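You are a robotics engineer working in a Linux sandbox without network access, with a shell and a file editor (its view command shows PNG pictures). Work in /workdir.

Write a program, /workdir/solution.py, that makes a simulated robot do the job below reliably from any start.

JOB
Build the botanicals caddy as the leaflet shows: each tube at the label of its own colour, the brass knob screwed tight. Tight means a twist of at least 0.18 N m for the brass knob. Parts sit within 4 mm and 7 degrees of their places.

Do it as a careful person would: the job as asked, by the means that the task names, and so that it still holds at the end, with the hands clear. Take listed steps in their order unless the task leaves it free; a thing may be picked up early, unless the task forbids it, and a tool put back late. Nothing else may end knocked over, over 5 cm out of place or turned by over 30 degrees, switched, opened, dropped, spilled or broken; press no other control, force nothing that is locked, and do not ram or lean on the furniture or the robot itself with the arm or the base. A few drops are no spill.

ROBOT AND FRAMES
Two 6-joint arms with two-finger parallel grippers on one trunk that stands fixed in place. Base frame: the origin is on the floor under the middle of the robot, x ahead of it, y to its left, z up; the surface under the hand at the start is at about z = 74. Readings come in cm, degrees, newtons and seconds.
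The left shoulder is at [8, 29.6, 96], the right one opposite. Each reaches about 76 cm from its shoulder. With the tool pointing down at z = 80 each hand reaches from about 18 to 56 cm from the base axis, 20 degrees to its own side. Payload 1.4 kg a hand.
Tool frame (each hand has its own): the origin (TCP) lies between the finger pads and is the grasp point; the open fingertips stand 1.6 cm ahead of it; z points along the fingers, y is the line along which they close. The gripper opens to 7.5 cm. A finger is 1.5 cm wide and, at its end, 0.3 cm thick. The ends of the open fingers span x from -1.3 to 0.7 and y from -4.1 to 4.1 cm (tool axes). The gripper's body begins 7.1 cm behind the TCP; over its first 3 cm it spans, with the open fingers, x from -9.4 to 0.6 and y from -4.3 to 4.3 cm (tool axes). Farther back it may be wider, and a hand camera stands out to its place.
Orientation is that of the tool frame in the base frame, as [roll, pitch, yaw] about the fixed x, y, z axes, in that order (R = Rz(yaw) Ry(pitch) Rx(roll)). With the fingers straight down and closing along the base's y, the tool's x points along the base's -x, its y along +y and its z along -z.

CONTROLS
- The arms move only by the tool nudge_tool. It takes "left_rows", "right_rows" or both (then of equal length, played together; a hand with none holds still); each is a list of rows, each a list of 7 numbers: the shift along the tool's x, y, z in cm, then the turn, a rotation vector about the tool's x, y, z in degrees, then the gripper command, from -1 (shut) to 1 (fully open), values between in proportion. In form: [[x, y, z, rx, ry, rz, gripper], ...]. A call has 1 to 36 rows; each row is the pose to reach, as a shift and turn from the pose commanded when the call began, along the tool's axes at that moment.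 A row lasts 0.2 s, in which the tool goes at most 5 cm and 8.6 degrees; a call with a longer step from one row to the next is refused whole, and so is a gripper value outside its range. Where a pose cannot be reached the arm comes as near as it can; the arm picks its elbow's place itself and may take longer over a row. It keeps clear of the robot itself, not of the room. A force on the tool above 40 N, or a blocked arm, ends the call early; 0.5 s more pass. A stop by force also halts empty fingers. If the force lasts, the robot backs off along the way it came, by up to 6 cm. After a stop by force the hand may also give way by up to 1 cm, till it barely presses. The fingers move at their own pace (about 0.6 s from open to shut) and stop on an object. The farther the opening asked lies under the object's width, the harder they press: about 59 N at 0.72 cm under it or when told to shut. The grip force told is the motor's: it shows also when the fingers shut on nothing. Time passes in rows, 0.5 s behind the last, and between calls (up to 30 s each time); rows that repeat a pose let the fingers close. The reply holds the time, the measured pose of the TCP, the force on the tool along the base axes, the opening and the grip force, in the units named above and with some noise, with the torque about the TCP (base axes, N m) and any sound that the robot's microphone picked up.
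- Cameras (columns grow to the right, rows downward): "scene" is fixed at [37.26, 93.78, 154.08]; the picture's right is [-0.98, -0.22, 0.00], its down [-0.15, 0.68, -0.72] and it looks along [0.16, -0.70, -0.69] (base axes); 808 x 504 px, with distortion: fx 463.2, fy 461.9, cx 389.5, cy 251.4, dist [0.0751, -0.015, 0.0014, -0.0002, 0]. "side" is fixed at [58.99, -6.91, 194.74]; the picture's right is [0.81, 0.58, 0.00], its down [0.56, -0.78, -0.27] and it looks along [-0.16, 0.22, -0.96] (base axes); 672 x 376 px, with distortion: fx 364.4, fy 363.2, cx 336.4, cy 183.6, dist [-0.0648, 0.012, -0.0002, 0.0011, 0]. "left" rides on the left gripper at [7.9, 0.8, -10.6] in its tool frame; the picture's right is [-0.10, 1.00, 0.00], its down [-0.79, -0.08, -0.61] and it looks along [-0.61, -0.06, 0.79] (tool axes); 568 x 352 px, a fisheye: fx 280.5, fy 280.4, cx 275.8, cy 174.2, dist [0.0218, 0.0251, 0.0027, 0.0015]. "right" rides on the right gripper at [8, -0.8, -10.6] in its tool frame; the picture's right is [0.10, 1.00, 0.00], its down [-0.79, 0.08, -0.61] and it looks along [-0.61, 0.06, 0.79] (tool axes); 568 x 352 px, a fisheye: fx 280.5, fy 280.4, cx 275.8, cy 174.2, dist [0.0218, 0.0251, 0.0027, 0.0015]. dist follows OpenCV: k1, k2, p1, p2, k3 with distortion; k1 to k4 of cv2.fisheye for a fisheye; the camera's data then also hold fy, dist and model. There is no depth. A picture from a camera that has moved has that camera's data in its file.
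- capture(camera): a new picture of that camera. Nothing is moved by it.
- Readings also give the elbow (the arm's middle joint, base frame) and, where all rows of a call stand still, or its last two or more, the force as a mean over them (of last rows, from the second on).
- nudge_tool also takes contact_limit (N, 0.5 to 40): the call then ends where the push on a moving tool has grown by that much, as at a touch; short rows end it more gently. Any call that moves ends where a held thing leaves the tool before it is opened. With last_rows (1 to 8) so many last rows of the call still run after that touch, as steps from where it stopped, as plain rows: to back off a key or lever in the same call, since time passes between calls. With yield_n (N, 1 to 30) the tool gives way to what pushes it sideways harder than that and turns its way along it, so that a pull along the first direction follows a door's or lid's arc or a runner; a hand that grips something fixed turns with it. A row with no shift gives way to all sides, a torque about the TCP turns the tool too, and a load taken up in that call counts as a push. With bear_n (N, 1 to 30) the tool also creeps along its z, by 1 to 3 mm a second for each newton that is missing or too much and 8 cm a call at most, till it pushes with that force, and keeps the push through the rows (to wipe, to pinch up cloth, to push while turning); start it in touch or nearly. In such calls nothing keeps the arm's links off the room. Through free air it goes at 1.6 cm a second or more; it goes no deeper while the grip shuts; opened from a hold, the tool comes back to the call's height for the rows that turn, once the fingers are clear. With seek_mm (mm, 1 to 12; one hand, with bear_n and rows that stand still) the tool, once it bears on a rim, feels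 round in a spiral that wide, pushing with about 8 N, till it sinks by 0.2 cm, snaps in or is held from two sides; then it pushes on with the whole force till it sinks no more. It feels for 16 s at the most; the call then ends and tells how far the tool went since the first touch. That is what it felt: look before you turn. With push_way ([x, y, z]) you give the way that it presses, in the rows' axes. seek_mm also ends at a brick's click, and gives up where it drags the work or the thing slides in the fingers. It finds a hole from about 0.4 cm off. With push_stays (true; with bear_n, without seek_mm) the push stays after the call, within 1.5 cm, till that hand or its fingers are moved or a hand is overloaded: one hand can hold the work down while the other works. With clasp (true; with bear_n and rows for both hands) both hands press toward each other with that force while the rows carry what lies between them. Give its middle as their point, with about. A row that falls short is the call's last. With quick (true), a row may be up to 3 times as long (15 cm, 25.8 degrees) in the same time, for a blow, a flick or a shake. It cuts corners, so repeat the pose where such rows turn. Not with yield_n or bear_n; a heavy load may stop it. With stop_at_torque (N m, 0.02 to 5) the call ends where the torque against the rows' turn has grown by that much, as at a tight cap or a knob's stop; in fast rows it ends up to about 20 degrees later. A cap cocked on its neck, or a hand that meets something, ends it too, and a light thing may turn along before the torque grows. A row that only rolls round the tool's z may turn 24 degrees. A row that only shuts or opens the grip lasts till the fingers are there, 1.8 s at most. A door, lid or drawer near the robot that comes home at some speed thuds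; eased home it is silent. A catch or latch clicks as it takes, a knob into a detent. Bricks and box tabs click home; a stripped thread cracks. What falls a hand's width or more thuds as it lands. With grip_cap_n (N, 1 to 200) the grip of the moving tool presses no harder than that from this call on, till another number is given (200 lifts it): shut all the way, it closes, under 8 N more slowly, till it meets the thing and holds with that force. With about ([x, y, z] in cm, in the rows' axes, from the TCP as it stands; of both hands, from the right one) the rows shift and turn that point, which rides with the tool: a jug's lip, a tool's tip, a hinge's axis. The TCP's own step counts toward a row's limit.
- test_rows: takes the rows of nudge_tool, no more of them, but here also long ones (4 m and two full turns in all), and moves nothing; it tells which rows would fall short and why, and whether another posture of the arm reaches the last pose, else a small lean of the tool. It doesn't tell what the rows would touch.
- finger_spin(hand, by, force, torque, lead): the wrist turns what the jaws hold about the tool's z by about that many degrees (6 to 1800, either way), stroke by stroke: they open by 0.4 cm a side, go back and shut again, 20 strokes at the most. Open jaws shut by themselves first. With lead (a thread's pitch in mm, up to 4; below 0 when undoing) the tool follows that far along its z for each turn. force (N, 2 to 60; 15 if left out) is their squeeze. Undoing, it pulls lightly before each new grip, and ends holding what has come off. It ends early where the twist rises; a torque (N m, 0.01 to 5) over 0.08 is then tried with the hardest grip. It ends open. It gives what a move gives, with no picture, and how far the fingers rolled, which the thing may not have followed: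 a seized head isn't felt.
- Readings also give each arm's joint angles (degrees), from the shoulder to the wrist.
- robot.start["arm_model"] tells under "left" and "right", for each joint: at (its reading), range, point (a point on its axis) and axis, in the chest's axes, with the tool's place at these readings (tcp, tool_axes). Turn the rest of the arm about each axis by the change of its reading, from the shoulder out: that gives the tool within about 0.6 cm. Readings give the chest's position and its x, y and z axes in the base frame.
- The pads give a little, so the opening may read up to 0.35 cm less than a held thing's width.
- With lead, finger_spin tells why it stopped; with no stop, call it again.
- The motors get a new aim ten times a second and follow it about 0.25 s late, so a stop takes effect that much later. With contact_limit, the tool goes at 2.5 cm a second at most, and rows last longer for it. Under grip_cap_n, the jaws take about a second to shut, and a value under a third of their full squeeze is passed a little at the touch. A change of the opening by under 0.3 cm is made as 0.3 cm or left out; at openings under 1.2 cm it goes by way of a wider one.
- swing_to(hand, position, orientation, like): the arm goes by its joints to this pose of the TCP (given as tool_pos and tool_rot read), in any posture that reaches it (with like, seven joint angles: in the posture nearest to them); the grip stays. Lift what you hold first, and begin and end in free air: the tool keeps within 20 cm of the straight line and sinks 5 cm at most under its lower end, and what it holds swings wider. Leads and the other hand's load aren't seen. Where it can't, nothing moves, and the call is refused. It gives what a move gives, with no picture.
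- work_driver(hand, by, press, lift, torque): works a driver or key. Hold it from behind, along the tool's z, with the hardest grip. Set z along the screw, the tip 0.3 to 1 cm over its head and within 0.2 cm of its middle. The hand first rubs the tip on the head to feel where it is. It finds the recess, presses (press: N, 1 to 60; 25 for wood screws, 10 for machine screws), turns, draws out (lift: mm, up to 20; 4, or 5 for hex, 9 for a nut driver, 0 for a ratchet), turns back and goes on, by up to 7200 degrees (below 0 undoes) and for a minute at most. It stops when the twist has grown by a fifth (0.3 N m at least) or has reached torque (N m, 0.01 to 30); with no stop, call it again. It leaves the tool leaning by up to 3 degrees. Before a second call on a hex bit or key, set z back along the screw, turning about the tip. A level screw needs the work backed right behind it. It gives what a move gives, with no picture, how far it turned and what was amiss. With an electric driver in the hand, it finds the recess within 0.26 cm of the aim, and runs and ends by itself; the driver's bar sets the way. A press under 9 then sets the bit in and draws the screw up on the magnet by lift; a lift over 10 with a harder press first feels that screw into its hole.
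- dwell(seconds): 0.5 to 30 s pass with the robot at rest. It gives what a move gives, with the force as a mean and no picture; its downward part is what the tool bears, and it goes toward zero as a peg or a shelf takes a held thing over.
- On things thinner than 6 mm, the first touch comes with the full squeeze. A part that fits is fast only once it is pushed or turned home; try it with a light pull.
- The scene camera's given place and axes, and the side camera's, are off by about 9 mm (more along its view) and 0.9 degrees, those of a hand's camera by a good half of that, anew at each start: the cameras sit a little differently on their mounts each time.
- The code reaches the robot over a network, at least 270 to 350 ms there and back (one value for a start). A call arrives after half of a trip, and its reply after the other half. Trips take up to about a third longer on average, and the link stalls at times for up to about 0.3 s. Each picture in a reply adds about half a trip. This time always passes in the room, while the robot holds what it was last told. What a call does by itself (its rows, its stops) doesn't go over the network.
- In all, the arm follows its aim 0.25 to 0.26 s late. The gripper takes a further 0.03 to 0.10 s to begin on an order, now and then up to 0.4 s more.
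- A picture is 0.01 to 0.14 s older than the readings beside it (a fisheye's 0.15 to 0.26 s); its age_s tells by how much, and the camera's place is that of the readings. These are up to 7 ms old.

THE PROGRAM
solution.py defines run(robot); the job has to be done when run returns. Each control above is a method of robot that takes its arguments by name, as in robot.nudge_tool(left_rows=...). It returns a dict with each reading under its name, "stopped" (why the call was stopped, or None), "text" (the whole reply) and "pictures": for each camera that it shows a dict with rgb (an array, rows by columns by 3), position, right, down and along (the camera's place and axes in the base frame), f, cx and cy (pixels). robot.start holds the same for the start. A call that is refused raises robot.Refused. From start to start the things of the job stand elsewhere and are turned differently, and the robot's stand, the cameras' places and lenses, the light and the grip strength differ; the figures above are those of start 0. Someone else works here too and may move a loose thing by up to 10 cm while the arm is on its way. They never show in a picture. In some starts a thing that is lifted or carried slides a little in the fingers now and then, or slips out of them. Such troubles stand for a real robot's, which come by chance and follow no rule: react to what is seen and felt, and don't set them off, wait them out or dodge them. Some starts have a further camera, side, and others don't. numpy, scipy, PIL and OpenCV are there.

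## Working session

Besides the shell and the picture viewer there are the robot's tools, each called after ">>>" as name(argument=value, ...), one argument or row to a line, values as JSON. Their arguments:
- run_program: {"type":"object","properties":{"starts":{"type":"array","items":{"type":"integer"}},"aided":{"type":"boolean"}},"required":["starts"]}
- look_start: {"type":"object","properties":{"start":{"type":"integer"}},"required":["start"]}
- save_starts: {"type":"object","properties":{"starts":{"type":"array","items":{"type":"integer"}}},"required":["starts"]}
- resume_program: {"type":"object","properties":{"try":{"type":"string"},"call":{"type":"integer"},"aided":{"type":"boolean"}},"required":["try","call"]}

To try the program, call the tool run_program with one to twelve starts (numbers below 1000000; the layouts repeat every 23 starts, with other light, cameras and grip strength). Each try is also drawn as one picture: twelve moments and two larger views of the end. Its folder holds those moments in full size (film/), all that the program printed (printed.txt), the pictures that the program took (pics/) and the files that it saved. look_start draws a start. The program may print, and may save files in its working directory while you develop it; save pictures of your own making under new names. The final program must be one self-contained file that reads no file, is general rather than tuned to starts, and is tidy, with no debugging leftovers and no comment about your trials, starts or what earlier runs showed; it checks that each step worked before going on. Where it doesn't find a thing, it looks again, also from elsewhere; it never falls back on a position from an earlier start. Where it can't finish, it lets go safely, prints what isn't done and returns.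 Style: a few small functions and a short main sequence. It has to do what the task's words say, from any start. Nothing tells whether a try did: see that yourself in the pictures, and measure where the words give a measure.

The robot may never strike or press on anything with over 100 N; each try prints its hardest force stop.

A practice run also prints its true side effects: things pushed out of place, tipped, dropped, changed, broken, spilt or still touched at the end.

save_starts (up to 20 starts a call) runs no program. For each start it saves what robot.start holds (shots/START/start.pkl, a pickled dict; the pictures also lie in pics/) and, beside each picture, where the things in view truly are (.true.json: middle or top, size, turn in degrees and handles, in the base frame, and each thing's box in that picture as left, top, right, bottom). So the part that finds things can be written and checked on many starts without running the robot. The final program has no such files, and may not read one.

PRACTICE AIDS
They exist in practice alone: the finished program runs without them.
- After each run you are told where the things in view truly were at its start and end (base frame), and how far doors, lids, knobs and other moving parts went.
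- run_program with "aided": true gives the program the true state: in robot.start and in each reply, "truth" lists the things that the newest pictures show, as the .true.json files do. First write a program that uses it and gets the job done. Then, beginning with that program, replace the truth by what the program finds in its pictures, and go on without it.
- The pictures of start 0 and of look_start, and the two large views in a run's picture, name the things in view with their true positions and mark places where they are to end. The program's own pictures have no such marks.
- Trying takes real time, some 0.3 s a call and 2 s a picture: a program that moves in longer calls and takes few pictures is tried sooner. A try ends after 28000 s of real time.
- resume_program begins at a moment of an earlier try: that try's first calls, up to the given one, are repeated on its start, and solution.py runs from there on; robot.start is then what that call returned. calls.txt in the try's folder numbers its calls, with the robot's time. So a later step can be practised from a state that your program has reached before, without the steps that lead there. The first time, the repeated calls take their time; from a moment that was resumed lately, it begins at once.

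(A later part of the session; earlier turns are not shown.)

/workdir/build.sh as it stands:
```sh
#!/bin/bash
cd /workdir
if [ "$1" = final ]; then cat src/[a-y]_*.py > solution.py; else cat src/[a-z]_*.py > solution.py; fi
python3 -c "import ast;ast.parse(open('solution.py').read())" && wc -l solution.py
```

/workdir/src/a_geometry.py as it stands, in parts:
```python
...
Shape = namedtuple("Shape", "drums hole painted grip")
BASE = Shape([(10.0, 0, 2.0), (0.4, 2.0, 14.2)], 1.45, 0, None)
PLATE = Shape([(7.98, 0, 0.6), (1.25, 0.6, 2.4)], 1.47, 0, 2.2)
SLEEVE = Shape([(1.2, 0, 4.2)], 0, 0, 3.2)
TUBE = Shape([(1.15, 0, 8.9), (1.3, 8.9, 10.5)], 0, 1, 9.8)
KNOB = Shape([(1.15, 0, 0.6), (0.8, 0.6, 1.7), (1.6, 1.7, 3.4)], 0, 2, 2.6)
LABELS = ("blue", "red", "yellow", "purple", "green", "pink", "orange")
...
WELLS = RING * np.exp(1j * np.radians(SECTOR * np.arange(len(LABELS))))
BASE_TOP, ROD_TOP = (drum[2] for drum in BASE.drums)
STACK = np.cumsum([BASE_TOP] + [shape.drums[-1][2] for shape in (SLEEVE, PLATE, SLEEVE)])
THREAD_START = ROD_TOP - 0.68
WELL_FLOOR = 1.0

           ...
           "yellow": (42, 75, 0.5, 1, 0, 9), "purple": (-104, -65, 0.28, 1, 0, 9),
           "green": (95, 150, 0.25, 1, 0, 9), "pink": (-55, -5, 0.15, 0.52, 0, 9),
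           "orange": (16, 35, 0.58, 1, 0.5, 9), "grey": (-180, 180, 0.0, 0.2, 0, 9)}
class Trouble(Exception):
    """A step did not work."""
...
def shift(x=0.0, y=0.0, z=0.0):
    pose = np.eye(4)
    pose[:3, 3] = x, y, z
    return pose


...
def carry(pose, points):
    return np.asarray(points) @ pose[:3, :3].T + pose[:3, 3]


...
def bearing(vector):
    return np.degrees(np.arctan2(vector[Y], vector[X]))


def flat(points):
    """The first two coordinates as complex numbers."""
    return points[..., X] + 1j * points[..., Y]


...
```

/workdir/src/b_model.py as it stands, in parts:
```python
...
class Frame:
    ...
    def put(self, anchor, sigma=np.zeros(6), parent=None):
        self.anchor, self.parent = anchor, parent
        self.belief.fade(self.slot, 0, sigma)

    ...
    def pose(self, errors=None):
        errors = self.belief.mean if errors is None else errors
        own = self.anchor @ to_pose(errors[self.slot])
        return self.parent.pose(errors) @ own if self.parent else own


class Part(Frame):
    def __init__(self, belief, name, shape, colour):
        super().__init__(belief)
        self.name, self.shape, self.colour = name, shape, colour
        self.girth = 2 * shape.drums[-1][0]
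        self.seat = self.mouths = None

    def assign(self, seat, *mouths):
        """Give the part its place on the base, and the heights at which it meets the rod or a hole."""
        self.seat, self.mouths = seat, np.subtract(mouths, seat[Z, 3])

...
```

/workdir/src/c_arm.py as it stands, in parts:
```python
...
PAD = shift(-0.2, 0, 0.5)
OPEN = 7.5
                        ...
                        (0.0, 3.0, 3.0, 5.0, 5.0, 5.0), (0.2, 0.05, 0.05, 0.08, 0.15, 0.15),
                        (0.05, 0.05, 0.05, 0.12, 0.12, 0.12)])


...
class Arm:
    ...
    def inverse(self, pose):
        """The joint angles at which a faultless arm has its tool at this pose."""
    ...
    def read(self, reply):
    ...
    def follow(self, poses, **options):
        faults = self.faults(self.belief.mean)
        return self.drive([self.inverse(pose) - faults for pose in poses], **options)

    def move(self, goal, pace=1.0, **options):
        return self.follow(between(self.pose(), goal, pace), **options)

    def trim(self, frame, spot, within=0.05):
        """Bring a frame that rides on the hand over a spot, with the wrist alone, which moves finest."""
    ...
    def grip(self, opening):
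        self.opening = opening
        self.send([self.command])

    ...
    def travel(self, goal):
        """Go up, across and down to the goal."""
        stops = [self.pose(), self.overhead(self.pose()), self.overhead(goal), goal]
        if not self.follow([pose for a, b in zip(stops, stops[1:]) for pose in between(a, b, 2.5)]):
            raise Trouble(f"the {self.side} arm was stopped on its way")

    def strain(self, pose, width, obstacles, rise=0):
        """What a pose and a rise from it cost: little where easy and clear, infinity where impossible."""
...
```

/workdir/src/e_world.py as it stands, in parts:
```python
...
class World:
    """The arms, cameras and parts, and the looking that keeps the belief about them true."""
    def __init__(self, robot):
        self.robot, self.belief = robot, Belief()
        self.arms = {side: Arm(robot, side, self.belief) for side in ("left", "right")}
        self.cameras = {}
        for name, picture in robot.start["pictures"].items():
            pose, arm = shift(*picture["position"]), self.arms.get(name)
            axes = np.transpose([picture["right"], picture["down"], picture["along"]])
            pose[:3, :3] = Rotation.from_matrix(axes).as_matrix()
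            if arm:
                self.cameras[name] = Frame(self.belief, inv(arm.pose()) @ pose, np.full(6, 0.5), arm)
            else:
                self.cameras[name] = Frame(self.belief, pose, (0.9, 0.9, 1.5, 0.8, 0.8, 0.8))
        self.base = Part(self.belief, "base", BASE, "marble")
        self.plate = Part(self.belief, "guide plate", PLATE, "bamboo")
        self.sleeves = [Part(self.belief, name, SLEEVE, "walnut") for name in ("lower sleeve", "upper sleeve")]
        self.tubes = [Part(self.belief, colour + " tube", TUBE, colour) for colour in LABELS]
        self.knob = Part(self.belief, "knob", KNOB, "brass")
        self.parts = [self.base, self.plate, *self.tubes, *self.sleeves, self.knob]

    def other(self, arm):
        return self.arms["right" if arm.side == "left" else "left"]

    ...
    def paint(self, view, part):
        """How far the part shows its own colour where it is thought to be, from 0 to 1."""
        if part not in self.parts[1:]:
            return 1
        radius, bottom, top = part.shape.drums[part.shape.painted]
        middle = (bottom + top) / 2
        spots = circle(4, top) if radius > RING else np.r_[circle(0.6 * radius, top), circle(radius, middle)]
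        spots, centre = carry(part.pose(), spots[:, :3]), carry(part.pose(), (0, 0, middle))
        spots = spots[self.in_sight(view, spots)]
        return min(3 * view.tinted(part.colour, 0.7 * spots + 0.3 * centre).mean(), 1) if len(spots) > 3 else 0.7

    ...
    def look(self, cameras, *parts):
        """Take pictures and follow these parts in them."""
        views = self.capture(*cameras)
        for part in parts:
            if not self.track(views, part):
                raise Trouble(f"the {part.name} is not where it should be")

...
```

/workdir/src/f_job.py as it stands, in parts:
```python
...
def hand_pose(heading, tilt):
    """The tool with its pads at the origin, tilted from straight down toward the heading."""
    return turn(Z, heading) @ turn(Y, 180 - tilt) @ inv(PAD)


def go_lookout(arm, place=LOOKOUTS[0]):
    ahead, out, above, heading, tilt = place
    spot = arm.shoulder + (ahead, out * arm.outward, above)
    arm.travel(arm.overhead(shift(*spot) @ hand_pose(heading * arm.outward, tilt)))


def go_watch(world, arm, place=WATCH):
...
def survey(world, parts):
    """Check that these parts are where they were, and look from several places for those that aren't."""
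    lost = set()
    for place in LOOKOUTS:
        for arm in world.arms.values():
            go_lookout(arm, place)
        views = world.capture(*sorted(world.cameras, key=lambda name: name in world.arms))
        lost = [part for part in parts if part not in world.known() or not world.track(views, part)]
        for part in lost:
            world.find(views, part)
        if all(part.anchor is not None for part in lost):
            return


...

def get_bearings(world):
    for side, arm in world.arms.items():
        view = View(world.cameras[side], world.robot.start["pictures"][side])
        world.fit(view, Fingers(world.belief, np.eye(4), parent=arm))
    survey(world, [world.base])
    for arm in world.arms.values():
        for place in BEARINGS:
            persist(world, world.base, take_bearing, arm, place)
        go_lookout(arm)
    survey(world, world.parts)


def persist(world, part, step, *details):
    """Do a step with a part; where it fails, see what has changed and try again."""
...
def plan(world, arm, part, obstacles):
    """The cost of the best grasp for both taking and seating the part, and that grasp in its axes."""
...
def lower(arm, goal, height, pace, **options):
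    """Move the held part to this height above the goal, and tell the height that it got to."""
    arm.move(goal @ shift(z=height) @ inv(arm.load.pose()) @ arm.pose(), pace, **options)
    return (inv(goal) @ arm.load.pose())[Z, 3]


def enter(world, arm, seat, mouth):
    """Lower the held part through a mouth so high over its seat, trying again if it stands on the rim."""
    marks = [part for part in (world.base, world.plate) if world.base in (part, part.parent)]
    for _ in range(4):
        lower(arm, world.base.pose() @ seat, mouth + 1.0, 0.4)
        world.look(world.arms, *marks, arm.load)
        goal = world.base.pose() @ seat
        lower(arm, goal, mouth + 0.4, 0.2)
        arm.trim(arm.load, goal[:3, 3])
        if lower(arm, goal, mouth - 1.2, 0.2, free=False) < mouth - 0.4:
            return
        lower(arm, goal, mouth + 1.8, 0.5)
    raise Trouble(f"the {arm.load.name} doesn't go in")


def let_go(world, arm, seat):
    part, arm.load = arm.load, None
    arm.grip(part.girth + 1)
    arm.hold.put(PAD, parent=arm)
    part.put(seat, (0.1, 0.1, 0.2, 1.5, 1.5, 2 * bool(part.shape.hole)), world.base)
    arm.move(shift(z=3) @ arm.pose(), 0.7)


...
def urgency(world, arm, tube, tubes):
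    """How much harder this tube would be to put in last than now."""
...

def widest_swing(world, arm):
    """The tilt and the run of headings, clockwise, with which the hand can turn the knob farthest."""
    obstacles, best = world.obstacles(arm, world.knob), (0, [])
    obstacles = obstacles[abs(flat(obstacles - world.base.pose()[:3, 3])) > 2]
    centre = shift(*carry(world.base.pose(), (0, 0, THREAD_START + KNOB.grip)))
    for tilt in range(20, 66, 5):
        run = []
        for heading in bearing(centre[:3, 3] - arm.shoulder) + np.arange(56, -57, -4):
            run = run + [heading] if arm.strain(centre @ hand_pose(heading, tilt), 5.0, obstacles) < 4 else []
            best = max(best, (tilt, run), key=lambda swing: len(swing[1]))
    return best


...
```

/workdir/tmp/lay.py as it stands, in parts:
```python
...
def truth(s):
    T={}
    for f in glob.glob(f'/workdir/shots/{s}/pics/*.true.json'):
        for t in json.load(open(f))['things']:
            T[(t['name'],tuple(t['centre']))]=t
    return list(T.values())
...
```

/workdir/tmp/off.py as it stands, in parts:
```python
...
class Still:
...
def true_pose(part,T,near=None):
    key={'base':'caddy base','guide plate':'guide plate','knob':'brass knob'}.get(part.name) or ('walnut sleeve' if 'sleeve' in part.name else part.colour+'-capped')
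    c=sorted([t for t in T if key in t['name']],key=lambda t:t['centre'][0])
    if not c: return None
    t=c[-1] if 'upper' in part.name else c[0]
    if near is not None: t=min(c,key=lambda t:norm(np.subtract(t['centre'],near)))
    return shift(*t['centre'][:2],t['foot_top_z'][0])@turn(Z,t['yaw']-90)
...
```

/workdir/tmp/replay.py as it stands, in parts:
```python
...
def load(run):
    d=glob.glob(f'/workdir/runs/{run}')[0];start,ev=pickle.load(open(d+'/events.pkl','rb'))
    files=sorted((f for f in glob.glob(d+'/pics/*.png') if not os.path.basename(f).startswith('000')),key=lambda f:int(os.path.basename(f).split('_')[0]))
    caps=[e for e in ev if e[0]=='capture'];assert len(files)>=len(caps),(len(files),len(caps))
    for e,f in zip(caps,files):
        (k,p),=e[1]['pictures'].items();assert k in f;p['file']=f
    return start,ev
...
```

View /workdir/tmp/a.png

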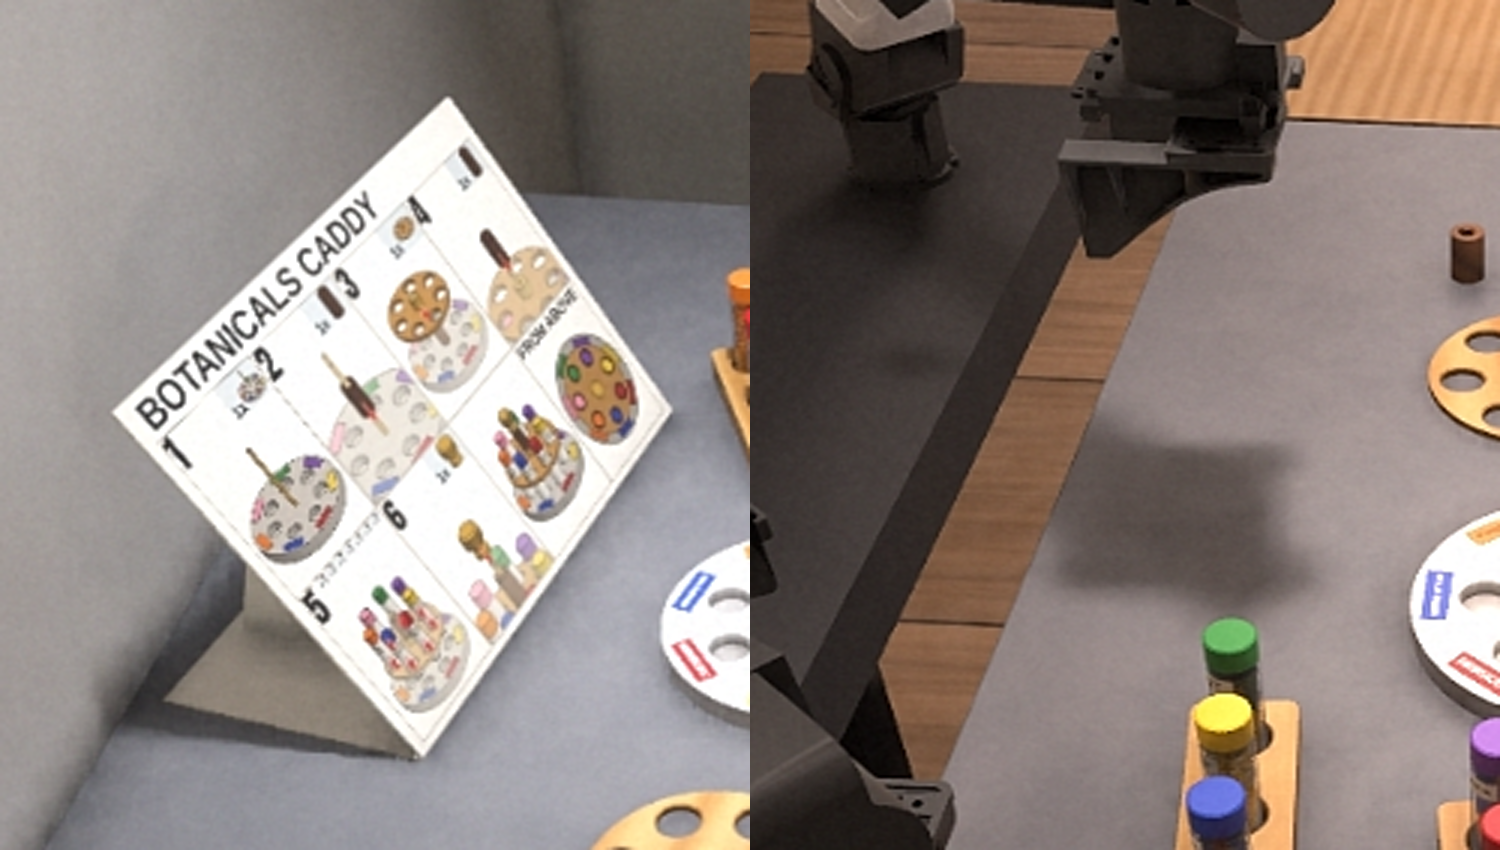

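```bash
cd /workdir && git init -q 2>/dev/null; python3 - <<'E'
import re
def sub(f,a,b,n=1):
    s=open(f).read(); assert a in s,(f,a); open(f,'w').write(s.replace(a,b,n))
f='src/a_geometry.py'
sub(f,'''BASE = Shape([(10.0, 0, 2.0), (0.4, 2.0, 14.2)], 1.45, 0, None)
PLATE = Shape([(7.98, 0, 0.6), (1.25, 0.6, 2.4)], 1.47, 0, 2.2)
SLEEVE = Shape([(1.2, 0, 4.2)], 0, 0, 3.2)
TUBE = Shape([(1.15, 0, 8.9), (1.3, 8.9, 10.5)], 0, 1, 9.8)
KNOB = Shape([(1.15, 0, 0.6), (0.8, 0.6, 1.7), (1.6, 1.7, 3.4)], 0, 2, 2.6)''','''BASE = Shape([(10.0, 0, 2.0), (0.4, 2.0, 14.2)], 1.45, 0, 4.0)
PLATE = Shape([(8.0, 0, 0.6), (1.25, 0.6, 2.4)], 1.45, 0, 2.2)
SLEEVE = Shape([(1.2, 0, 4.2)], 0, 0, 3.2)
TUBE = Shape([(1.19, 0, 8.9), (1.3, 8.9, 10.5)], 0, 1, 9.8)
KNOB = Shape([(1.2, 0, 0.55), (0.88, 0.85, 1.7), (1.6, 1.7, 3.1), (1.3, 3.4, 3.45)], 0, 2, 2.6)''')
sub(f,'WELL_FLOOR = 1.0','WELL_FLOOR = 0.85')
sub(f,'"green": (95, 150, 0.25','"green": (95, 150, 0.2')
sub('src/b_model.py','self.girth = 2 * shape.drums[-1][0]','self.girth = next(2 * radius for radius, _, top in shape.drums if top > shape.grip)')
sub('src/e_world.py','''        if part not in self.parts[1:]:
            return 1''','''        if part not in self.parts[1:] or part.parent not in (None, self.base):
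            return 1''')
f='src/c_arm.py'
sub(f,'''                        (0.05, 0.05, 0.05, 0.12, 0.12, 0.12)])
''','''                        (0.05, 0.05, 0.05, 0.12, 0.12, 0.12)])
''')
f='src/f_job.py'
s=open(f).read()
i=s.index('def enter(');j=s.index('def let_go(')
s=s[:i]+'''def enter(world, arm, seat, mouth):
    """Lower the held part through a mouth so high over its seat, trying again if it stands on the rim."""
    marks = [part for part in (world.base, world.plate) if world.base in (part, part.parent)]
    for attempt in range(4):
        if attempt or mouth == arm.load.mouths[0]:
            lower(arm, world.base.pose() @ seat, mouth + 1.0, 0.4)
            world.look(world.arms, *marks, arm.load)
        goal = world.base.pose() @ seat
        lower(arm, goal, mouth + 0.4, 0.3)
        arm.trim(arm.load, goal[:3, 3])
        if lower(arm, goal, mouth - 1.2, 0.2, free=False) < mouth - 0.4:
            return
        lower(arm, goal, mouth + 1.8, 0.5)
    raise Trouble(f"the {arm.load.name} doesn't go in")


'''+s[j:]
i=s.index('def widest_swing(')
s=s[:i]+'''PITCH = 0.125
TIGHT = 0.3  # N m as read, which leaves more than the 0.18 asked for beyond the joints' friction


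def widest_swing(world, arm):
    """The tilt and the run of headings, clockwise, with which the hand can turn the knob farthest."""
    obstacles, best = world.obstacles(arm, world.knob), (0, [])
    obstacles = obstacles[abs(flat(obstacles - world.base.pose()[:3, 3])) > 2]
    centre = shift(*carry(world.base.pose(), (0, 0, THREAD_START + KNOB.grip)))
    for tilt in range(20, 66, 5):
        run = []
        for heading in bearing(centre[:3, 3] - arm.shoulder) + np.arange(55, -56, -5):
            easy = arm.strain(centre @ hand_pose(heading, tilt), world.knob.girth + 1.8, obstacles) < 4
            run = run + [heading] if easy else []
            best = max(best, (tilt, run), key=lambda swing: len(swing[1]))
    if len(best[1]) < 4:
        raise Trouble("there is no room to turn the knob")
    return best


def stroke(arm, knob, swing):
    """Take the knob, turn it through the swing, let go, and tell the twist that it took at the end."""
    arm.move(swing[0])
    arm.trim(arm.hold, (swing[0] @ PAD)[:3, 3], 0.25)
    arm.grip(0)
    held = abs(arm.width - knob.girth) < 0.4
    if held:
        arm.follow([shift(z=-0.1) @ pose for pose in swing], free=False, stop_at_torque=TIGHT + 0.1)
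    twist = arm.reply[arm.side + "_moment"][Z]
    arm.grip(knob.girth + 1.8)
    if not held:
        raise Trouble("the fingers missed the knob")
    return twist


def tighten(world, arm):
    """Screw the knob down till it withstands two strokes in a row."""
    knob, firm = world.knob, 0
    tilt, headings = widest_swing(world, arm)
    lead = PITCH * np.ptp(headings) / 360
    arm.opening = knob.girth + 1.8
    arm.travel(shift(*carry(knob.pose(), (0, 0, KNOB.grip + 3))) @ hand_pose(headings[0], tilt))
    world.look([arm.side], world.base, knob)
    for height in np.arange(knob.anchor[Z, 3], STACK[3] - 0.4, -lead).clip(STACK[3]):
        centre = shift(*carry(world.base.pose(), (0, 0, height + KNOB.grip)))
        twist = stroke(arm, knob, [centre @ hand_pose(heading, tilt) for heading in headings])
        knob.put(shift(z=height), (0.03, 0.03, 0.3, 0.3, 0.3, 0), world.base)
        firm = firm + 1 if twist > TIGHT else 0
        if firm == 2:
            break
    arm.move(shift(z=3) @ arm.pose())
    world.look([arm.side], world.base, knob)
    if firm < 2 or (inv(world.base.pose()) @ knob.pose())[Z, 3] > STACK[3] + 0.4:
        raise Trouble("the knob isn't screwed home")


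# ---------------------------------------------------------------- the job

def build(world, undone):
    """Go through the leaflet's steps, striking each off the list when it is done."""
    left, right = world.arms.values()

    def fit_part(arm, part):
        persist(world, part, install, arm, part)
        undone.remove(part.name)

    get_bearings(world)
    far, near = sorted(world.sleeves, key=lambda part: -norm(part.pose()[:3, 3] - left.shoulder))
    for part, height in zip((far, world.plate, near), STACK):
        part.assign(shift(z=height), ROD_TOP)
        fit_part(left, part)
    for tube, well in zip(world.tubes, WELLS):
        tube.assign(shift(well.real, well.imag, WELL_FLOOR), STACK[1] + PLATE.drums[0][2], BASE_TOP)
    go_watch(world, left)
    while tubes := [tube for tube in world.tubes if tube.name in undone]:
        fit_part(right, max(tubes, key=lambda tube: urgency(world, right, tube, tubes)))
    world.knob.assign(shift(z=THREAD_START), ROD_TOP)
    fit_part(left, world.knob)
    go_lookout(right)
    persist(world, world.knob, tighten, left)
    undone.remove("tightening")


def withdraw(world, arm):
    """Put back what the hand still holds, and take the hand away."""
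    if arm.load and arm.width > 1.5:
        arm.travel(shift(z=3) @ arm.origin)
        arm.move(arm.origin, 0.3, free=False)
    arm.load = None
    arm.grip(min(arm.width + 1, OPEN))
    go_lookout(arm)


def run(robot):
    world = World(robot)
    undone = [part.name for part in world.parts[1:]] + ["tightening"]
    for step, detail in [(build, undone)] + [(withdraw, arm) for arm in world.arms.values()]:
        try:
            step(world, detail)
        except (Trouble, robot.Refused) as trouble:
            print(f"Stopping: {trouble}.")
    print(f"Not done: {', '.join(undone)}." if undone else "The caddy is built and its knob is tight.")
'''
s=s.replace('''        go_lookout(arm)
    survey(world, world.parts)
''','''        go_lookout(arm)
    persist(world, world.base, take_stock)
''')
s=s.replace('''def get_bearings(world):''','''def take_stock(world):
    survey(world, world.parts)
    for part in (world.base, *world.sleeves):
        if part.anchor is None:
            raise Trouble(f"the {part.name} is nowhere to be seen")


def get_bearings(world):''')
s=s.replace("    lost = set()\n","")
open(f,'w').write(s)
sub('src/e_world.py','''[Part(self.belief, name, SLEEVE, "walnut") for name in ("lower sleeve", "upper sleeve")]''','''[Part(self.belief, "sleeve", SLEEVE, "walnut") for _ in range(2)]''')
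E
./build.sh; cat > tmp/t4.py <<'E'
from off import *
from multiprocessing import Pool
def tele(self,goal): self.joints=self.inverse(goal)
Arm.travel=tele
def one(n):
    r=Still(n);w=World(r);T=truth(n)+truth((n+23) if n+23<40 else n);t0=time.time()
    for p in w.parts: p.put(true_pose(p,T))
    w.sleeves[1].name='upper sleeve';w.sleeves[1].put(true_pose(w.sleeves[1],T))
    L,R=w.arms.values();s=['%2d'%n]
    def inst(w,arm,p):
        go_watch(w,w.other(arm))
        c,g=plan(w,arm,p,w.obstacles(arm,p))
        s.append(' %s:NONE'%p.name[:2] if g is None else ' %s:%.0f/%.0f'%(p.name[:2],c,np.degrees(np.arccos(-g[2,2]))))
        p.put(p.seat,parent=w.base)
    def tight(w,a):
        t,h=widest_swing(w,a);s.append(' sw %d/%d'%(t,np.ptp(h)))
    core.install=inst;core.tighten=tight;core.get_bearings=lambda w:None;core.persist=lambda w,p,f,*a:f(w,*a)
    try: build(w,[p.name for p in w.parts]+['tightening'])
    except Trouble as e: s.append(' '+str(e))
    return ''.join(s)+' %.0fs'%(time.time()-t0)
with Pool(2) as P:
    for s in P.imap(one,[int(a) for a in sys.argv[1:]] or range(23)): print(s,flush=True)
E
cd tmp && OMP_NUM_THREADS=1 timeout 570 python3 t4.py
```

```text
1129 solution.py
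 0 up:1/50 gu:4/40 sl:0/35 pi:6/55 bl:0/40 gr:3/55 ye:0/35 or:3/50 re:0/35 pu:0/40 kn:0/35 sw 20/110 15s
 1 up:1/50 gu:4/25 sl:1/20 gr:1/40 pi:4/35 ye:0/35 bl:0/30 or:0/35 re:0/35 pu:0/40 kn:0/35 sw 20/110 18s
 2 up:1/50 gu:4/40 sl:0/35 gr:1/40 pi:2/35 bl:0/30 ye:0/30 pu:1/40 re:0/35 or:0/35 kn:1/50 sw 45/110 18s
 3 up:1/50 gu:4/40 sl:0/45 bl:10/60 re:7/50 pu:0/40 pi:0/35 ye:2/45 gr:0/35 or:0/45 kn:0/45 sw 60/110 16s
 4 up:1/50 gu:4/25 sl:1/30 gr:0/40 pi:1/35 ye:0/35 bl:0/35 or:0/35 re:0/35 pu:1/35 kn:0/35 sw 30/110 19s
 5 up:3/45 gu:3/25 sl:0/25 gr:2/40 pi:6/35 ye:0/35 bl:0/30 or:0/35 re:0/35 pu:0/40 kn:0/40 sw 20/110 16s
 6 up:2/45 gu:4/40 sl:0/30 pi:3/40 gr:3/40 bl:0/35 ye:0/35 or:0/40 re:0/35 pu:0/40 kn:0/35 sw 20/110 18s
 7 up:1/50 gu:4/25 sl:0/35 gr:5/45 ye:0/35 bl:0/35 pi:5/50 or:0/40 re:0/35 pu:1/45 kn:0/35 sw 30/110 17s
 8 up:1/50 gu:4/40 sl:0/30 or:1/40 pu:0/35 re:0/35 pi:1/40 bl:1/40 ye:0/35 gr:0/35 kn:0/35 sw 20/110 18s
 9 up:1/50 gu:4/40 sl:0/35 re:7/55 or:0/45 pu:0/45 ye:5/50 gr:0/35 pi:0/35 bl:6/50 kn:0/35 sw 40/110 15s
10 up:1/55 gu:7/50 sl:9/55 or:9/60 re:0/45 pu:0/40 pi:13/65 bl:6/50 ye:0/35 gr:3/45 kn:3/55 sw 65/80 15s
11 up:54/60 gu:3/25 sl:0/35 or:5/50 re:2/60 pu:4/70 gr:0/35 ye:0/35 bl:0/35 pi:1/35 kn:0/35 sw 20/110 18s
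12 up:1/50 gu:4/25 sl:3/15 gr:1/40 pi:1/35 ye:0/35 bl:0/35 or:0/35 re:0/35 pu:0/35 kn:0/35 sw 20/110 19s
13 up:1/50 gu:4/25 sl:0/35 gr:4/45 ye:0/35 or:0/40 bl:0/35 pi:3/50 pu:1/45 re:0/35 kn:0/35 sw 30/110 16s
14 up:1/55 gu:5/50 sl:5/50 pi:9/50 or:6/50 re:0/35 pu:0/35 bl:2/45 ye:0/35 gr:0/40 kn:8/55 sw 60/90 17s
15 up:1/50 gu:3/25 sl:4/15 gr:1/40 pi:1/35 ye:0/35 bl:0/35 re:0/35 pu:0/35 or:0/35 kn:0/35 sw 20/110 18s
16 up:4/55 gu:4/25 sl:0/35 pu:3/45 ye:0/35 bl:0/35 pi:0/35 gr:0/35 re:0/45 or:0/45 kn:4/55 sw 25/110 17s
17 up:2/55 gu:9/50 sl:6/55 or:7/60 pi:11/60 re:0/40 pu:0/40 bl:2/50 ye:0/35 gr:0/45 kn:4/55 sw 65/80 16s
18 up:1/50 gu:4/50 sl:5/40 bl:6/45 re:5/50 pu:0/35 pi:0/35 ye:1/40 gr:0/35 or:0/40 kn:0/45 sw 55/110 16s
19 up:1/50 gu:4/25 sl:0/35 gr:5/45 pi:8/50 bl:0/30 ye:0/35 or:0/40 re:0/35 pu:1/45 kn:0/35 sw 30/110 16s
20 up:1/50 gu:4/50 sl:1/25 gr:6/45 pi:7/50 bl:0/30 ye:1/35 pu:1/45 re:0/35 or:0/40 kn:0/35 sw 25/110 17s
21 sl:6/45 gu:4/25 up:1/20 ye:1/40 pu:1/35 bl:0/35 pi:0/30 gr:0/35 re:0/35 or:0/40 kn:0/45 sw 20/110 16s
22 up:1/50 gu:4/50 sl:8/40 gr:1/40 bl:0/30 ye:0/30 pu:1/40 re:0/35 pi:2/35 or:0/35 kn:3/40 sw 55/110 17s
```

>>> run_program(
  starts=[49,56,57,60,62,68],
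  aided=true,
)

```text
start 49: the program ran to its end; ended at 797 s after 401 calls; force stops 0; side effects: none; picture: runs/010_start49/film.png
truly, at the start (base frame, cm): marble caddy base middle [57.7, 0.4, 81.1], turned 87.0 degrees; walnut sleeve middle [42.4, 48.2, 76.1], turned 169.0 degrees; walnut sleeve middle [63.2, 36.9, 76.1], turned 17.0 degrees; bamboo guide plate middle [43.6, 26.0, 75.2], turned 7.0 degrees; blue-capped pea flower tube middle [40.1, -21.8, 79.8], turned -96.0 degrees; red-capped hibiscus tube middle [55.1, -22.8, 79.8], turned -120.0 degrees; yellow-capped chamomile tube middle [38.3, -16.5, 79.8], turned -78.0 degrees; purple-capped lavender tube middle [56.5, -17.4, 79.8], turned -102.0 degrees; green-capped mint tube middle [36.5, -11.2, 79.8], turned -60.0 degrees; pink-capped rose tube middle [41.9, -27.1, 79.8], turned -51.0 degrees; orange-capped calendula tube middle [53.8, -28.3, 79.8], turned -75.0 degrees; brass knob middle [61.7, 19.7, 75.8], turned -46.0 degrees; bamboo tube holder middle [39.2, -19.2, 75.3], turned -71.0 degrees; bamboo tube holder middle [55.1, -22.8, 75.3], turned -104.0 degrees
truly, at the end (base frame, cm): marble caddy base middle [52.4, -1.9, 81.1], turned 87.0 degrees; walnut sleeve middle [52.3, -1.9, 84.7], turned 103.0 degrees; bamboo guide plate middle [52.3, -1.9, 81.4], turned -16.0 degrees; blue-capped pea flower tube middle [58.1, -2.3, 80.1], turned -99.0 degrees; red-capped hibiscus tube middle [56.2, 2.5, 80.1], turned -47.0 degrees; yellow-capped chamomile tube middle [51.4, 3.8, 80.1], turned -82.0 degrees; purple-capped lavender tube middle [47.2, 0.8, 80.1], turned -80.0 degrees; green-capped mint tube middle [47.0, -4.2, 80.1], turned -64.0 degrees;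 pink-capped rose tube middle [50.7, -7.6, 80.1], turned -37.0 degrees; orange-capped calendula tube middle [55.8, -6.5, 80.1], turned -53.0 degrees; brass knob middle [52.3, -1.9, 89.3], turned -78.0 degrees; bamboo tube holder middle [39.1, -19.2, 75.3], turned -71.0 degrees; bamboo tube holder middle [55.0, -22.9, 75.3], turned -104.0 degrees
Looking again: the base is not where it should be.
Looking again: the base is not where it should be.
Looking again: the base is not where it should be.
Looking again: the base is not where it should be.
Looking again: the base is not where it should be.
Looking again: the base is not where it should be.
Stopping: the base is not where it should be.
Not done: tightening.

start 56: the program ran to its end; ended at 955 s after 473 calls; force stops 0; side effects: none; picture: runs/010_start56/film.png
truly, at the start (base frame, cm): marble caddy base middle [63.0, -3.4, 81.1], turned -179.0 degrees; walnut sleeve middle [33.0, 34.0, 76.1], turned -118.0 degrees; walnut sleeve middle [52.1, 41.4, 76.1], turned 126.0 degrees; bamboo guide plate middle [51.5, 21.8, 75.2], turned -103.0 degrees; blue-capped pea flower tube middle [36.6, -22.4, 79.8], turned -96.0 degrees; red-capped hibiscus tube middle [59.6, -24.1, 79.8], turned -139.0 degrees; yellow-capped chamomile tube middle [34.8, -17.1, 79.8], turned -78.0 degrees; purple-capped lavender tube middle [62.7, -19.4, 79.8], turned -121.0 degrees; green-capped mint tube middle [33.0, -11.8, 79.8], turned -60.0 degrees; pink-capped rose tube middle [38.4, -27.7, 79.8], turned -51.0 degrees; orange-capped calendula tube middle [56.5, -28.7, 79.8], turned -94.0 degrees; brass knob middle [68.2, 20.8, 75.8], turned -75.0 degrees; bamboo tube holder middle [35.7, -19.7,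 75.3], turned -71.0 degrees; bamboo tube holder middle [59.6, -24.1, 75.3], turned -123.0 degrees
truly, at the end (base frame, cm): marble caddy base middle [63.0, -3.5, 81.1], turned -179.0 degrees; walnut sleeve middle [63.0, -3.4, 84.7], turned -94.0 degrees; bamboo guide plate middle [63.0, -3.4, 81.4], turned -127.0 degrees; blue-capped pea flower tube middle [63.0, 2.3, 80.1], turned -107.0 degrees; red-capped hibiscus tube middle [58.5, 0.0, 80.1], turned -119.0 degrees; yellow-capped chamomile tube middle [57.3, -5.0, 80.1], turned -73.0 degrees; purple-capped lavender tube middle [60.5, -8.9, 80.1], turned -109.0 degrees; green-capped mint tube middle [65.6, -8.6, 80.1], turned -74.0 degrees; pink-capped rose tube middle [68.7, -4.7, 80.1], turned -46.0 degrees; orange-capped calendula tube middle [67.5, 0.2, 80.1], turned -71.0 degrees; brass knob middle [68.2, 20.7, 75.8], turned -67.0 degrees; bamboo tube holder middle [35.8, -19.9, 75.3], turned -71.0 degrees; bamboo tube holder middle [59.3, -24.1, 75.3], turned -125.0 degrees
Looking again: the guide plate is not in the fingers.
Looking again: the guide plate is not where it should be.
Looking again: the knob is not where it should be.
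Looking again: the knob is not where it should be.
Looking again: the knob is not where it should be.
Looking again: the knob is not where it should be.
Looking again: the knob is not where it should be.
Stopping: the knob is not where it should be.
Not done: knob, tightening.

start 57: the program ran to its end; ended at 790 s after 392 calls; force stops 0; side effects: none; picture: runs/010_start57/film.png
truly, at the start (base frame, cm): marble caddy base middle [45.3, 5.0, 81.1], turned -163.0 degrees; walnut sleeve middle [77.9, 30.5, 76.1], turned 54.0 degrees; walnut sleeve middle [60.9, 15.9, 76.1], turned -116.0 degrees; bamboo guide plate middle [56.4, 27.8, 75.2], turned 84.0 degrees; blue-capped pea flower tube middle [51.3, -23.4, 79.8], turned -85.0 degrees; red-capped hibiscus tube middle [71.3, -9.0, 79.8], turned -124.0 degrees; yellow-capped chamomile tube middle [48.5, -18.5, 79.8], turned -67.0 degrees; purple-capped lavender tube middle [73.1, -3.7, 79.8], turned -106.0 degrees; green-capped mint tube middle [45.7, -13.7, 79.8], turned -49.0 degrees; pink-capped rose tube middle [54.1, -28.2, 79.8], turned -40.0 degrees; orange-capped calendula tube middle [69.6, -14.3, 79.8], turned -79.0 degrees; brass knob middle [59.7, 41.9, 75.8], turned 36.0 degrees; bamboo tube holder middle [49.9, -21.0, 75.3], turned -60.0 degrees; bamboo tube holder middle [71.3, -9.0, 75.3], turned -108.0 degrees
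truly, at the end (base frame, cm): marble caddy base middle [45.3, 5.0, 81.1], turned -163.0 degrees; walnut sleeve middle [45.3, 5.0, 84.7], turned -142.0 degrees; bamboo guide plate middle [45.4, 4.9, 81.4], turned 43.0 degrees; blue-capped pea flower tube middle [43.7, 10.5, 80.1], turned -65.0 degrees; red-capped hibiscus tube middle [39.9, 7.1, 80.1], turned -96.0 degrees; yellow-capped chamomile tube middle [40.3, 1.9, 80.1], turned -37.0 degrees; purple-capped lavender tube middle [44.6, -0.6, 81.0], turned -93.0 degrees; green-capped mint tube middle [49.3, 0.6, 80.1], turned -45.0 degrees; pink-capped rose tube middle [51.0, 5.4, 80.1], turned -35.0 degrees; orange-capped calendula tube middle [48.7, 9.7, 80.1], turned -43.0 degrees; brass knob middle [45.3, 4.9, 89.3], turned 2.0 degrees; bamboo tube holder middle [49.8, -21.1, 75.3], turned -60.0 degrees
Looking again: the sleeve is not where it should be.
Looking again: the base is not where it should be.
Looking again: the base is not where it should be.
Looking again: the base is not where it should be.
Looking again: the base is not where it should be.
Looking again: the base is not where it should be.
Stopping: the base is not where it should be.
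Not done: tightening.

start 60: the program ran to its end; ended at 1179 s after 516 calls; force stops 0; side effects: none; picture: runs/010_start60/film.png
truly, at the start (base frame, cm): marble caddy base middle [59.3, -6.2, 81.1], turned -175.0 degrees; walnut sleeve middle [69.4, 30.4, 76.1], turned -64.0 degrees; walnut sleeve middle [39.3, 27.4, 76.1], turned 72.0 degrees; bamboo guide plate middle [52.6, 18.2, 75.2], turned 80.0 degrees; blue-capped pea flower tube middle [38.6, -30.4, 79.8], turned -126.0 degrees; red-capped hibiscus tube middle [48.8, -32.4, 79.8], turned -105.0 degrees; yellow-capped chamomile tube middle [39.7, -24.9, 79.8], turned -108.0 degrees; purple-capped lavender tube middle [48.8, -26.8, 79.8], turned -87.0 degrees; green-capped mint tube middle [40.8, -19.4, 79.8], turned -90.0 degrees; pink-capped rose tube middle [37.5, -35.9, 79.8], turned -81.0 degrees; orange-capped calendula tube middle [48.9, -38.0, 79.8], turned -60.0 degrees; brass knob middle [74.0, 13.4, 75.8], turned -91.0 degrees; bamboo tube holder middle [39.1, -27.7, 75.3], turned -101.0 degrees; bamboo tube holder middle [48.8, -32.4, 75.3], turned -89.0 degrees
truly, at the end (base frame, cm): marble caddy base middle [59.3, -5.9, 81.1], turned -174.0 degrees; walnut sleeve middle [59.3, -5.9, 84.7], turned 77.0 degrees; bamboo guide plate middle [59.3, -6.0, 81.4], turned 33.0 degrees; blue-capped pea flower tube middle [58.7, -0.1, 80.1], turned -105.0 degrees; red-capped hibiscus tube middle [54.4, -2.9, 80.1], turned -79.0 degrees; yellow-capped chamomile tube middle [53.9, -7.9, 80.1], turned -82.0 degrees; purple-capped lavender tube middle [57.3, -11.4, 80.1], turned -70.0 degrees; green-capped mint tube middle [62.3, -10.9, 80.1], turned -89.0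 degrees; pink-capped rose tube middle [65.1, -6.6, 80.1], turned -60.0 degrees; orange-capped calendula tube middle [63.4, -1.8, 80.1], turned -14.0 degrees; brass knob middle [59.3, -5.9, 88.6], turned -128.0 degrees; bamboo tube holder middle [39.0, -27.6, 75.3], turned -102.0 degrees; bamboo tube holder middle [48.7, -32.4, 75.3], turned -90.0 degrees
Looking again: the knob is not where it should be.
Looking again: the base is not where it should be.
Looking again: the base is not where it should be.
Looking again: the base is not where it should be.
Looking again: the base is not where it should be.
Looking again: the base is not where it should be.
Stopping: the base is not where it should be.
Not done: tightening.

start 62: the program ran to its end; ended at 811 s after 399 calls; force stops 0; side effects: none; picture: runs/010_start62/film.png
truly, at the start (base frame, cm): marble caddy base middle [46.9, -1.2, 81.1], turned -4.0 degrees; walnut sleeve middle [73.3, 13.7, 76.1], turned -104.0 degrees; walnut sleeve middle [58.6, 35.0, 76.1], turned -108.0 degrees; bamboo guide plate middle [49.9, 21.7, 75.2], turned -177.0 degrees; blue-capped pea flower tube middle [46.6, -27.7, 79.8], turned -91.0 degrees; red-capped hibiscus tube middle [68.3, -22.2, 79.8], turned -102.0 degrees; yellow-capped chamomile tube middle [44.3, -22.6, 79.8], turned -73.0 degrees; purple-capped lavender tube middle [67.9, -16.6, 79.8], turned -84.0 degrees; green-capped mint tube middle [42.0, -17.5, 79.8], turned -55.0 degrees; pink-capped rose tube middle [48.9, -32.8, 79.8], turned -46.0 degrees; orange-capped calendula tube middle [68.6, -27.8, 79.8], turned -57.0 degrees; brass knob middle [73.8, 24.4, 75.8], turned -63.0 degrees; bamboo tube holder middle [45.5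, -25.1, 75.3], turned -66.0 degrees; bamboo valve holder middle [-7.0, -58.7, 75.1], turned 180.0 degrees
truly, at the end (base frame, cm): marble caddy base middle [46.9, -1.2, 81.1], turned -4.0 degrees; walnut sleeve middle [46.9, -1.1, 84.7], turned -145.0 degrees; bamboo guide plate middle [46.9, -1.1, 81.4], turned 150.0 degrees; blue-capped pea flower tube middle [46.5, -6.8, 80.1], turned -66.0 degrees; red-capped hibiscus tube middle [51.2, -5.0, 80.1], turned -78.0 degrees; yellow-capped chamomile tube middle [52.5, -0.3, 80.1], turned -23.0 degrees; purple-capped lavender tube middle [49.6, 3.9, 80.1], turned -35.0 degrees; green-capped mint tube middle [44.7, 4.3, 80.1], turned -38.0 degrees; pink-capped rose tube middle [41.2, 0.5, 80.1], turned 5.0 degrees; orange-capped calendula tube middle [42.0, -4.4, 80.1], turned -32.0 degrees; brass knob middle [44.3, 38.9, 75.6], turned 112.0 degrees; bamboo tube holder middle [45.4, -25.1, 75.3], turned -66.0 degrees
Looking again: the yellow tube doesn't sit right.
Looking again: the yellow tube is not where it should be.
Looking again: the yellow tube is not where it should be.
Looking again: the knob doesn't go in.
Stopping: the knob is not in the fingers.
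Not done: knob, tightening.

start 68: the program ran to its end; ended at 1269 s after 550 calls; force stops 0; side effects: none; picture: runs/010_start68/film.png
truly, at the start (base frame, cm): marble caddy base middle [53.7, -5.3, 81.1], turned -87.0 degrees; walnut sleeve middle [27.2, 24.4, 76.1], turned -1.0 degrees; walnut sleeve middle [50.2, 32.4, 76.1], turned -131.0 degrees; bamboo guide plate middle [52.0, 17.2, 75.2], turned -103.0 degrees; blue-capped pea flower tube middle [35.1, -24.3, 79.8], turned -102.0 degrees; red-capped hibiscus tube middle [47.1, -33.4, 79.8], turned -94.0 degrees; yellow-capped chamomile tube middle [33.8, -18.9, 79.8], turned -84.0 degrees; purple-capped lavender tube middle [45.9, -27.9, 79.8], turned -76.0 degrees; green-capped mint tube middle [32.5, -13.4, 79.8], turned -66.0 degrees; pink-capped rose tube middle [36.4, -29.8, 79.8], turned -57.0 degrees; orange-capped calendula tube middle [48.3, -38.9, 79.8], turned -49.0 degrees; brass knob middle [37.3, 28.1, 75.8], turned 58.0 degrees; bamboo tube holder middle [34.5, -21.6, 75.3], turned -77.0 degrees; bamboo tube holder middle [47.1, -33.4, 75.3], turned -78.0 degrees
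truly, at the end (base frame, cm): marble caddy base middle [53.8, -5.3, 81.1], turned -87.0 degrees; walnut sleeve middle [53.9, -5.2, 84.7], turned 25.0 degrees; bamboo guide plate middle [53.9, -5.2, 81.4], turned -140.0 degrees; blue-capped pea flower tube middle [48.2, -5.6, 80.1], turned -83.0 degrees; red-capped hibiscus tube middle [50.6, -10.0, 80.1], turned -75.0 degrees; yellow-capped chamomile tube middle [55.4, -11.0, 80.1], turned -81.0 degrees; purple-capped lavender tube middle [59.2, -7.7, 80.1], turned -30.0 degrees; green-capped mint tube middle [59.0, -2.6, 80.1], turned -55.0 degrees; pink-capped rose tube middle [54.8, 0.4, 80.1], turned -46.0 degrees; orange-capped calendula tube middle [50.0, -0.9, 80.1], turned -3.0 degrees; brass knob middle [53.9, -5.3, 88.6], turned -26.0 degrees; bamboo tube holder middle [34.4, -21.7, 75.3], turned -76.0 degrees; bamboo tube holder middle [46.9, -33.4, 75.3], turned -78.0 degrees
Looking again: the base is not where it should be.
Looking again: the base is not where it should be.
Looking again: the base is not where it should be.
Looking again: the base is not where it should be.
Looking again: the base is not where it should be.
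Stopping: the base is not where it should be.
Not done: tightening.
```

```bash
cd /workdir; for r in runs/010*; do echo == $r; grep -E "TROUBLE|!!|END|Error" $r/log.txt | cut -c1-170 | head -14; done
```

```text
== runs/010_start49
  14   31.2 TROUBLE the base is not where it should be
 357  698.1 TROUBLE the base is not where it should be
 365  715.5 TROUBLE the base is not where it should be
 373  733.1 TROUBLE the base is not where it should be
 381  750.7 TROUBLE the base is not where it should be
 389  768.2 TROUBLE the base is not where it should be
 397  785.9 TROUBLE the base is not where it should be
 401  797.2 END cpu 56
== runs/010_start56
  64  150.4 TROUBLE the guide plate is not in the fingers
  64  150.4    !! stopped in row 6 (left hand): the held thing left the tool; the commanded pose is now the measured one ['stopped in row 6 (left hand): the held thing le
 274  548.0 TROUBLE the guide plate is not where it should be
 395  767.2 TROUBLE the knob is not where it should be
 405  794.1 TROUBLE the knob is not where it should be
 437  851.0 TROUBLE the knob is not where it should be
 447  877.9 TROUBLE the knob is not where it should be
 457  904.4 TROUBLE the knob is not where it should be
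 467  931.0 TROUBLE the knob is not where it should be
 473  955.3 END cpu 63
== runs/010_start57
  79  180.2 TROUBLE the sleeve is not where it should be
 348  699.5 TROUBLE the base is not where it should be
 356  715.5 TROUBLE the base is not where it should be
 364  731.5 TROUBLE the base is not where it should be
 372  747.4 TROUBLE the base is not where it should be
 380  763.4 TROUBLE the base is not where it should be
 388  779.2 TROUBLE the base is not where it should be
 392  789.7 END cpu 56
== runs/010_start60
 333  657.2 TROUBLE the knob is not where it should be
 366  732.1 TROUBLE the base is not where it should be
 480 1091.1 TROUBLE the base is not where it should be
 488 1109.9 TROUBLE the base is not where it should be
 496 1129.0 TROUBLE the base is not where it should be
 504 1147.8 TROUBLE the base is not where it should be
 512 1166.5 TROUBLE the base is not where it should be
 516 1178.8 END cpu 55
== runs/010_start62
 162  335.9 TROUBLE the yellow tube doesn't sit right
 173  366.4 TROUBLE the yellow tube is not where it should be
 184  396.1 TROUBLE the yellow tube is not where it should be
 394  795.5 TROUBLE the knob doesn't go in
 395  799.7 TROUBLE the knob is not in the fingers
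 395  799.7    !! stopped in row 17 (left hand): the held thing left the tool; the commanded pose is now the measured one ['heard: thud', 'stopped in row 17 (left hand): 
 399  810.4 END cpu 61
== runs/010_start68
 467 1069.0    !! stopped in row 12 (left hand): the held thing left the tool; the commanded pose is now the measured one ['stopped in row 12 (left hand): the held thing 
 473 1080.7    !! stopped in row 4 (left hand): the torque grew by the amount asked; the commanded pose is now the measured one ['stopped in row 4 (left hand): the torque
 478 1093.5    !! stopped in row 21 (left hand): the held thing left the tool; the commanded pose is now the measured one ['stopped in row 21 (left hand): the held thing 
 482 1105.9    !! stopped in row 10 (left hand): the held thing left the tool; the commanded pose is now the measured one ['stopped in row 10 (left hand): the held thing 
 486 1117.5    !! stopped in row 16 (left hand): the held thing left the tool; the commanded pose is now the measured one ['stopped in row 16 (left hand): the held thing 
 491 1130.6    !! stopped in row 9 (left hand): the held thing left the tool; the commanded pose is now the measured one ['stopped in row 9 (left hand): the held thing le
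 495 1140.6    !! stopped in row 10 (left hand): the held thing left the tool; the commanded pose is now the measured one ['stopped in row 10 (left hand): the held thing 
 499 1150.1    !! stopped in row 10 (left hand): the held thing left the tool; the commanded pose is now the measured one ['stopped in row 10 (left hand): the held thing 
 503 1159.9    !! stopped in row 8 (left hand): the held thing left the tool; the commanded pose is now the measured one ['stopped in row 8 (left hand): the held thing le
 506 1163.5 TROUBLE the base is not where it should be
 514 1182.1 TROUBLE the base is not where it should be
 522 1201.0 TROUBLE the base is not where it should be
 530 1219.6 TROUBLE the base is not where it should be
 538 1238.2 TROUBLE the base is not where it should be
```

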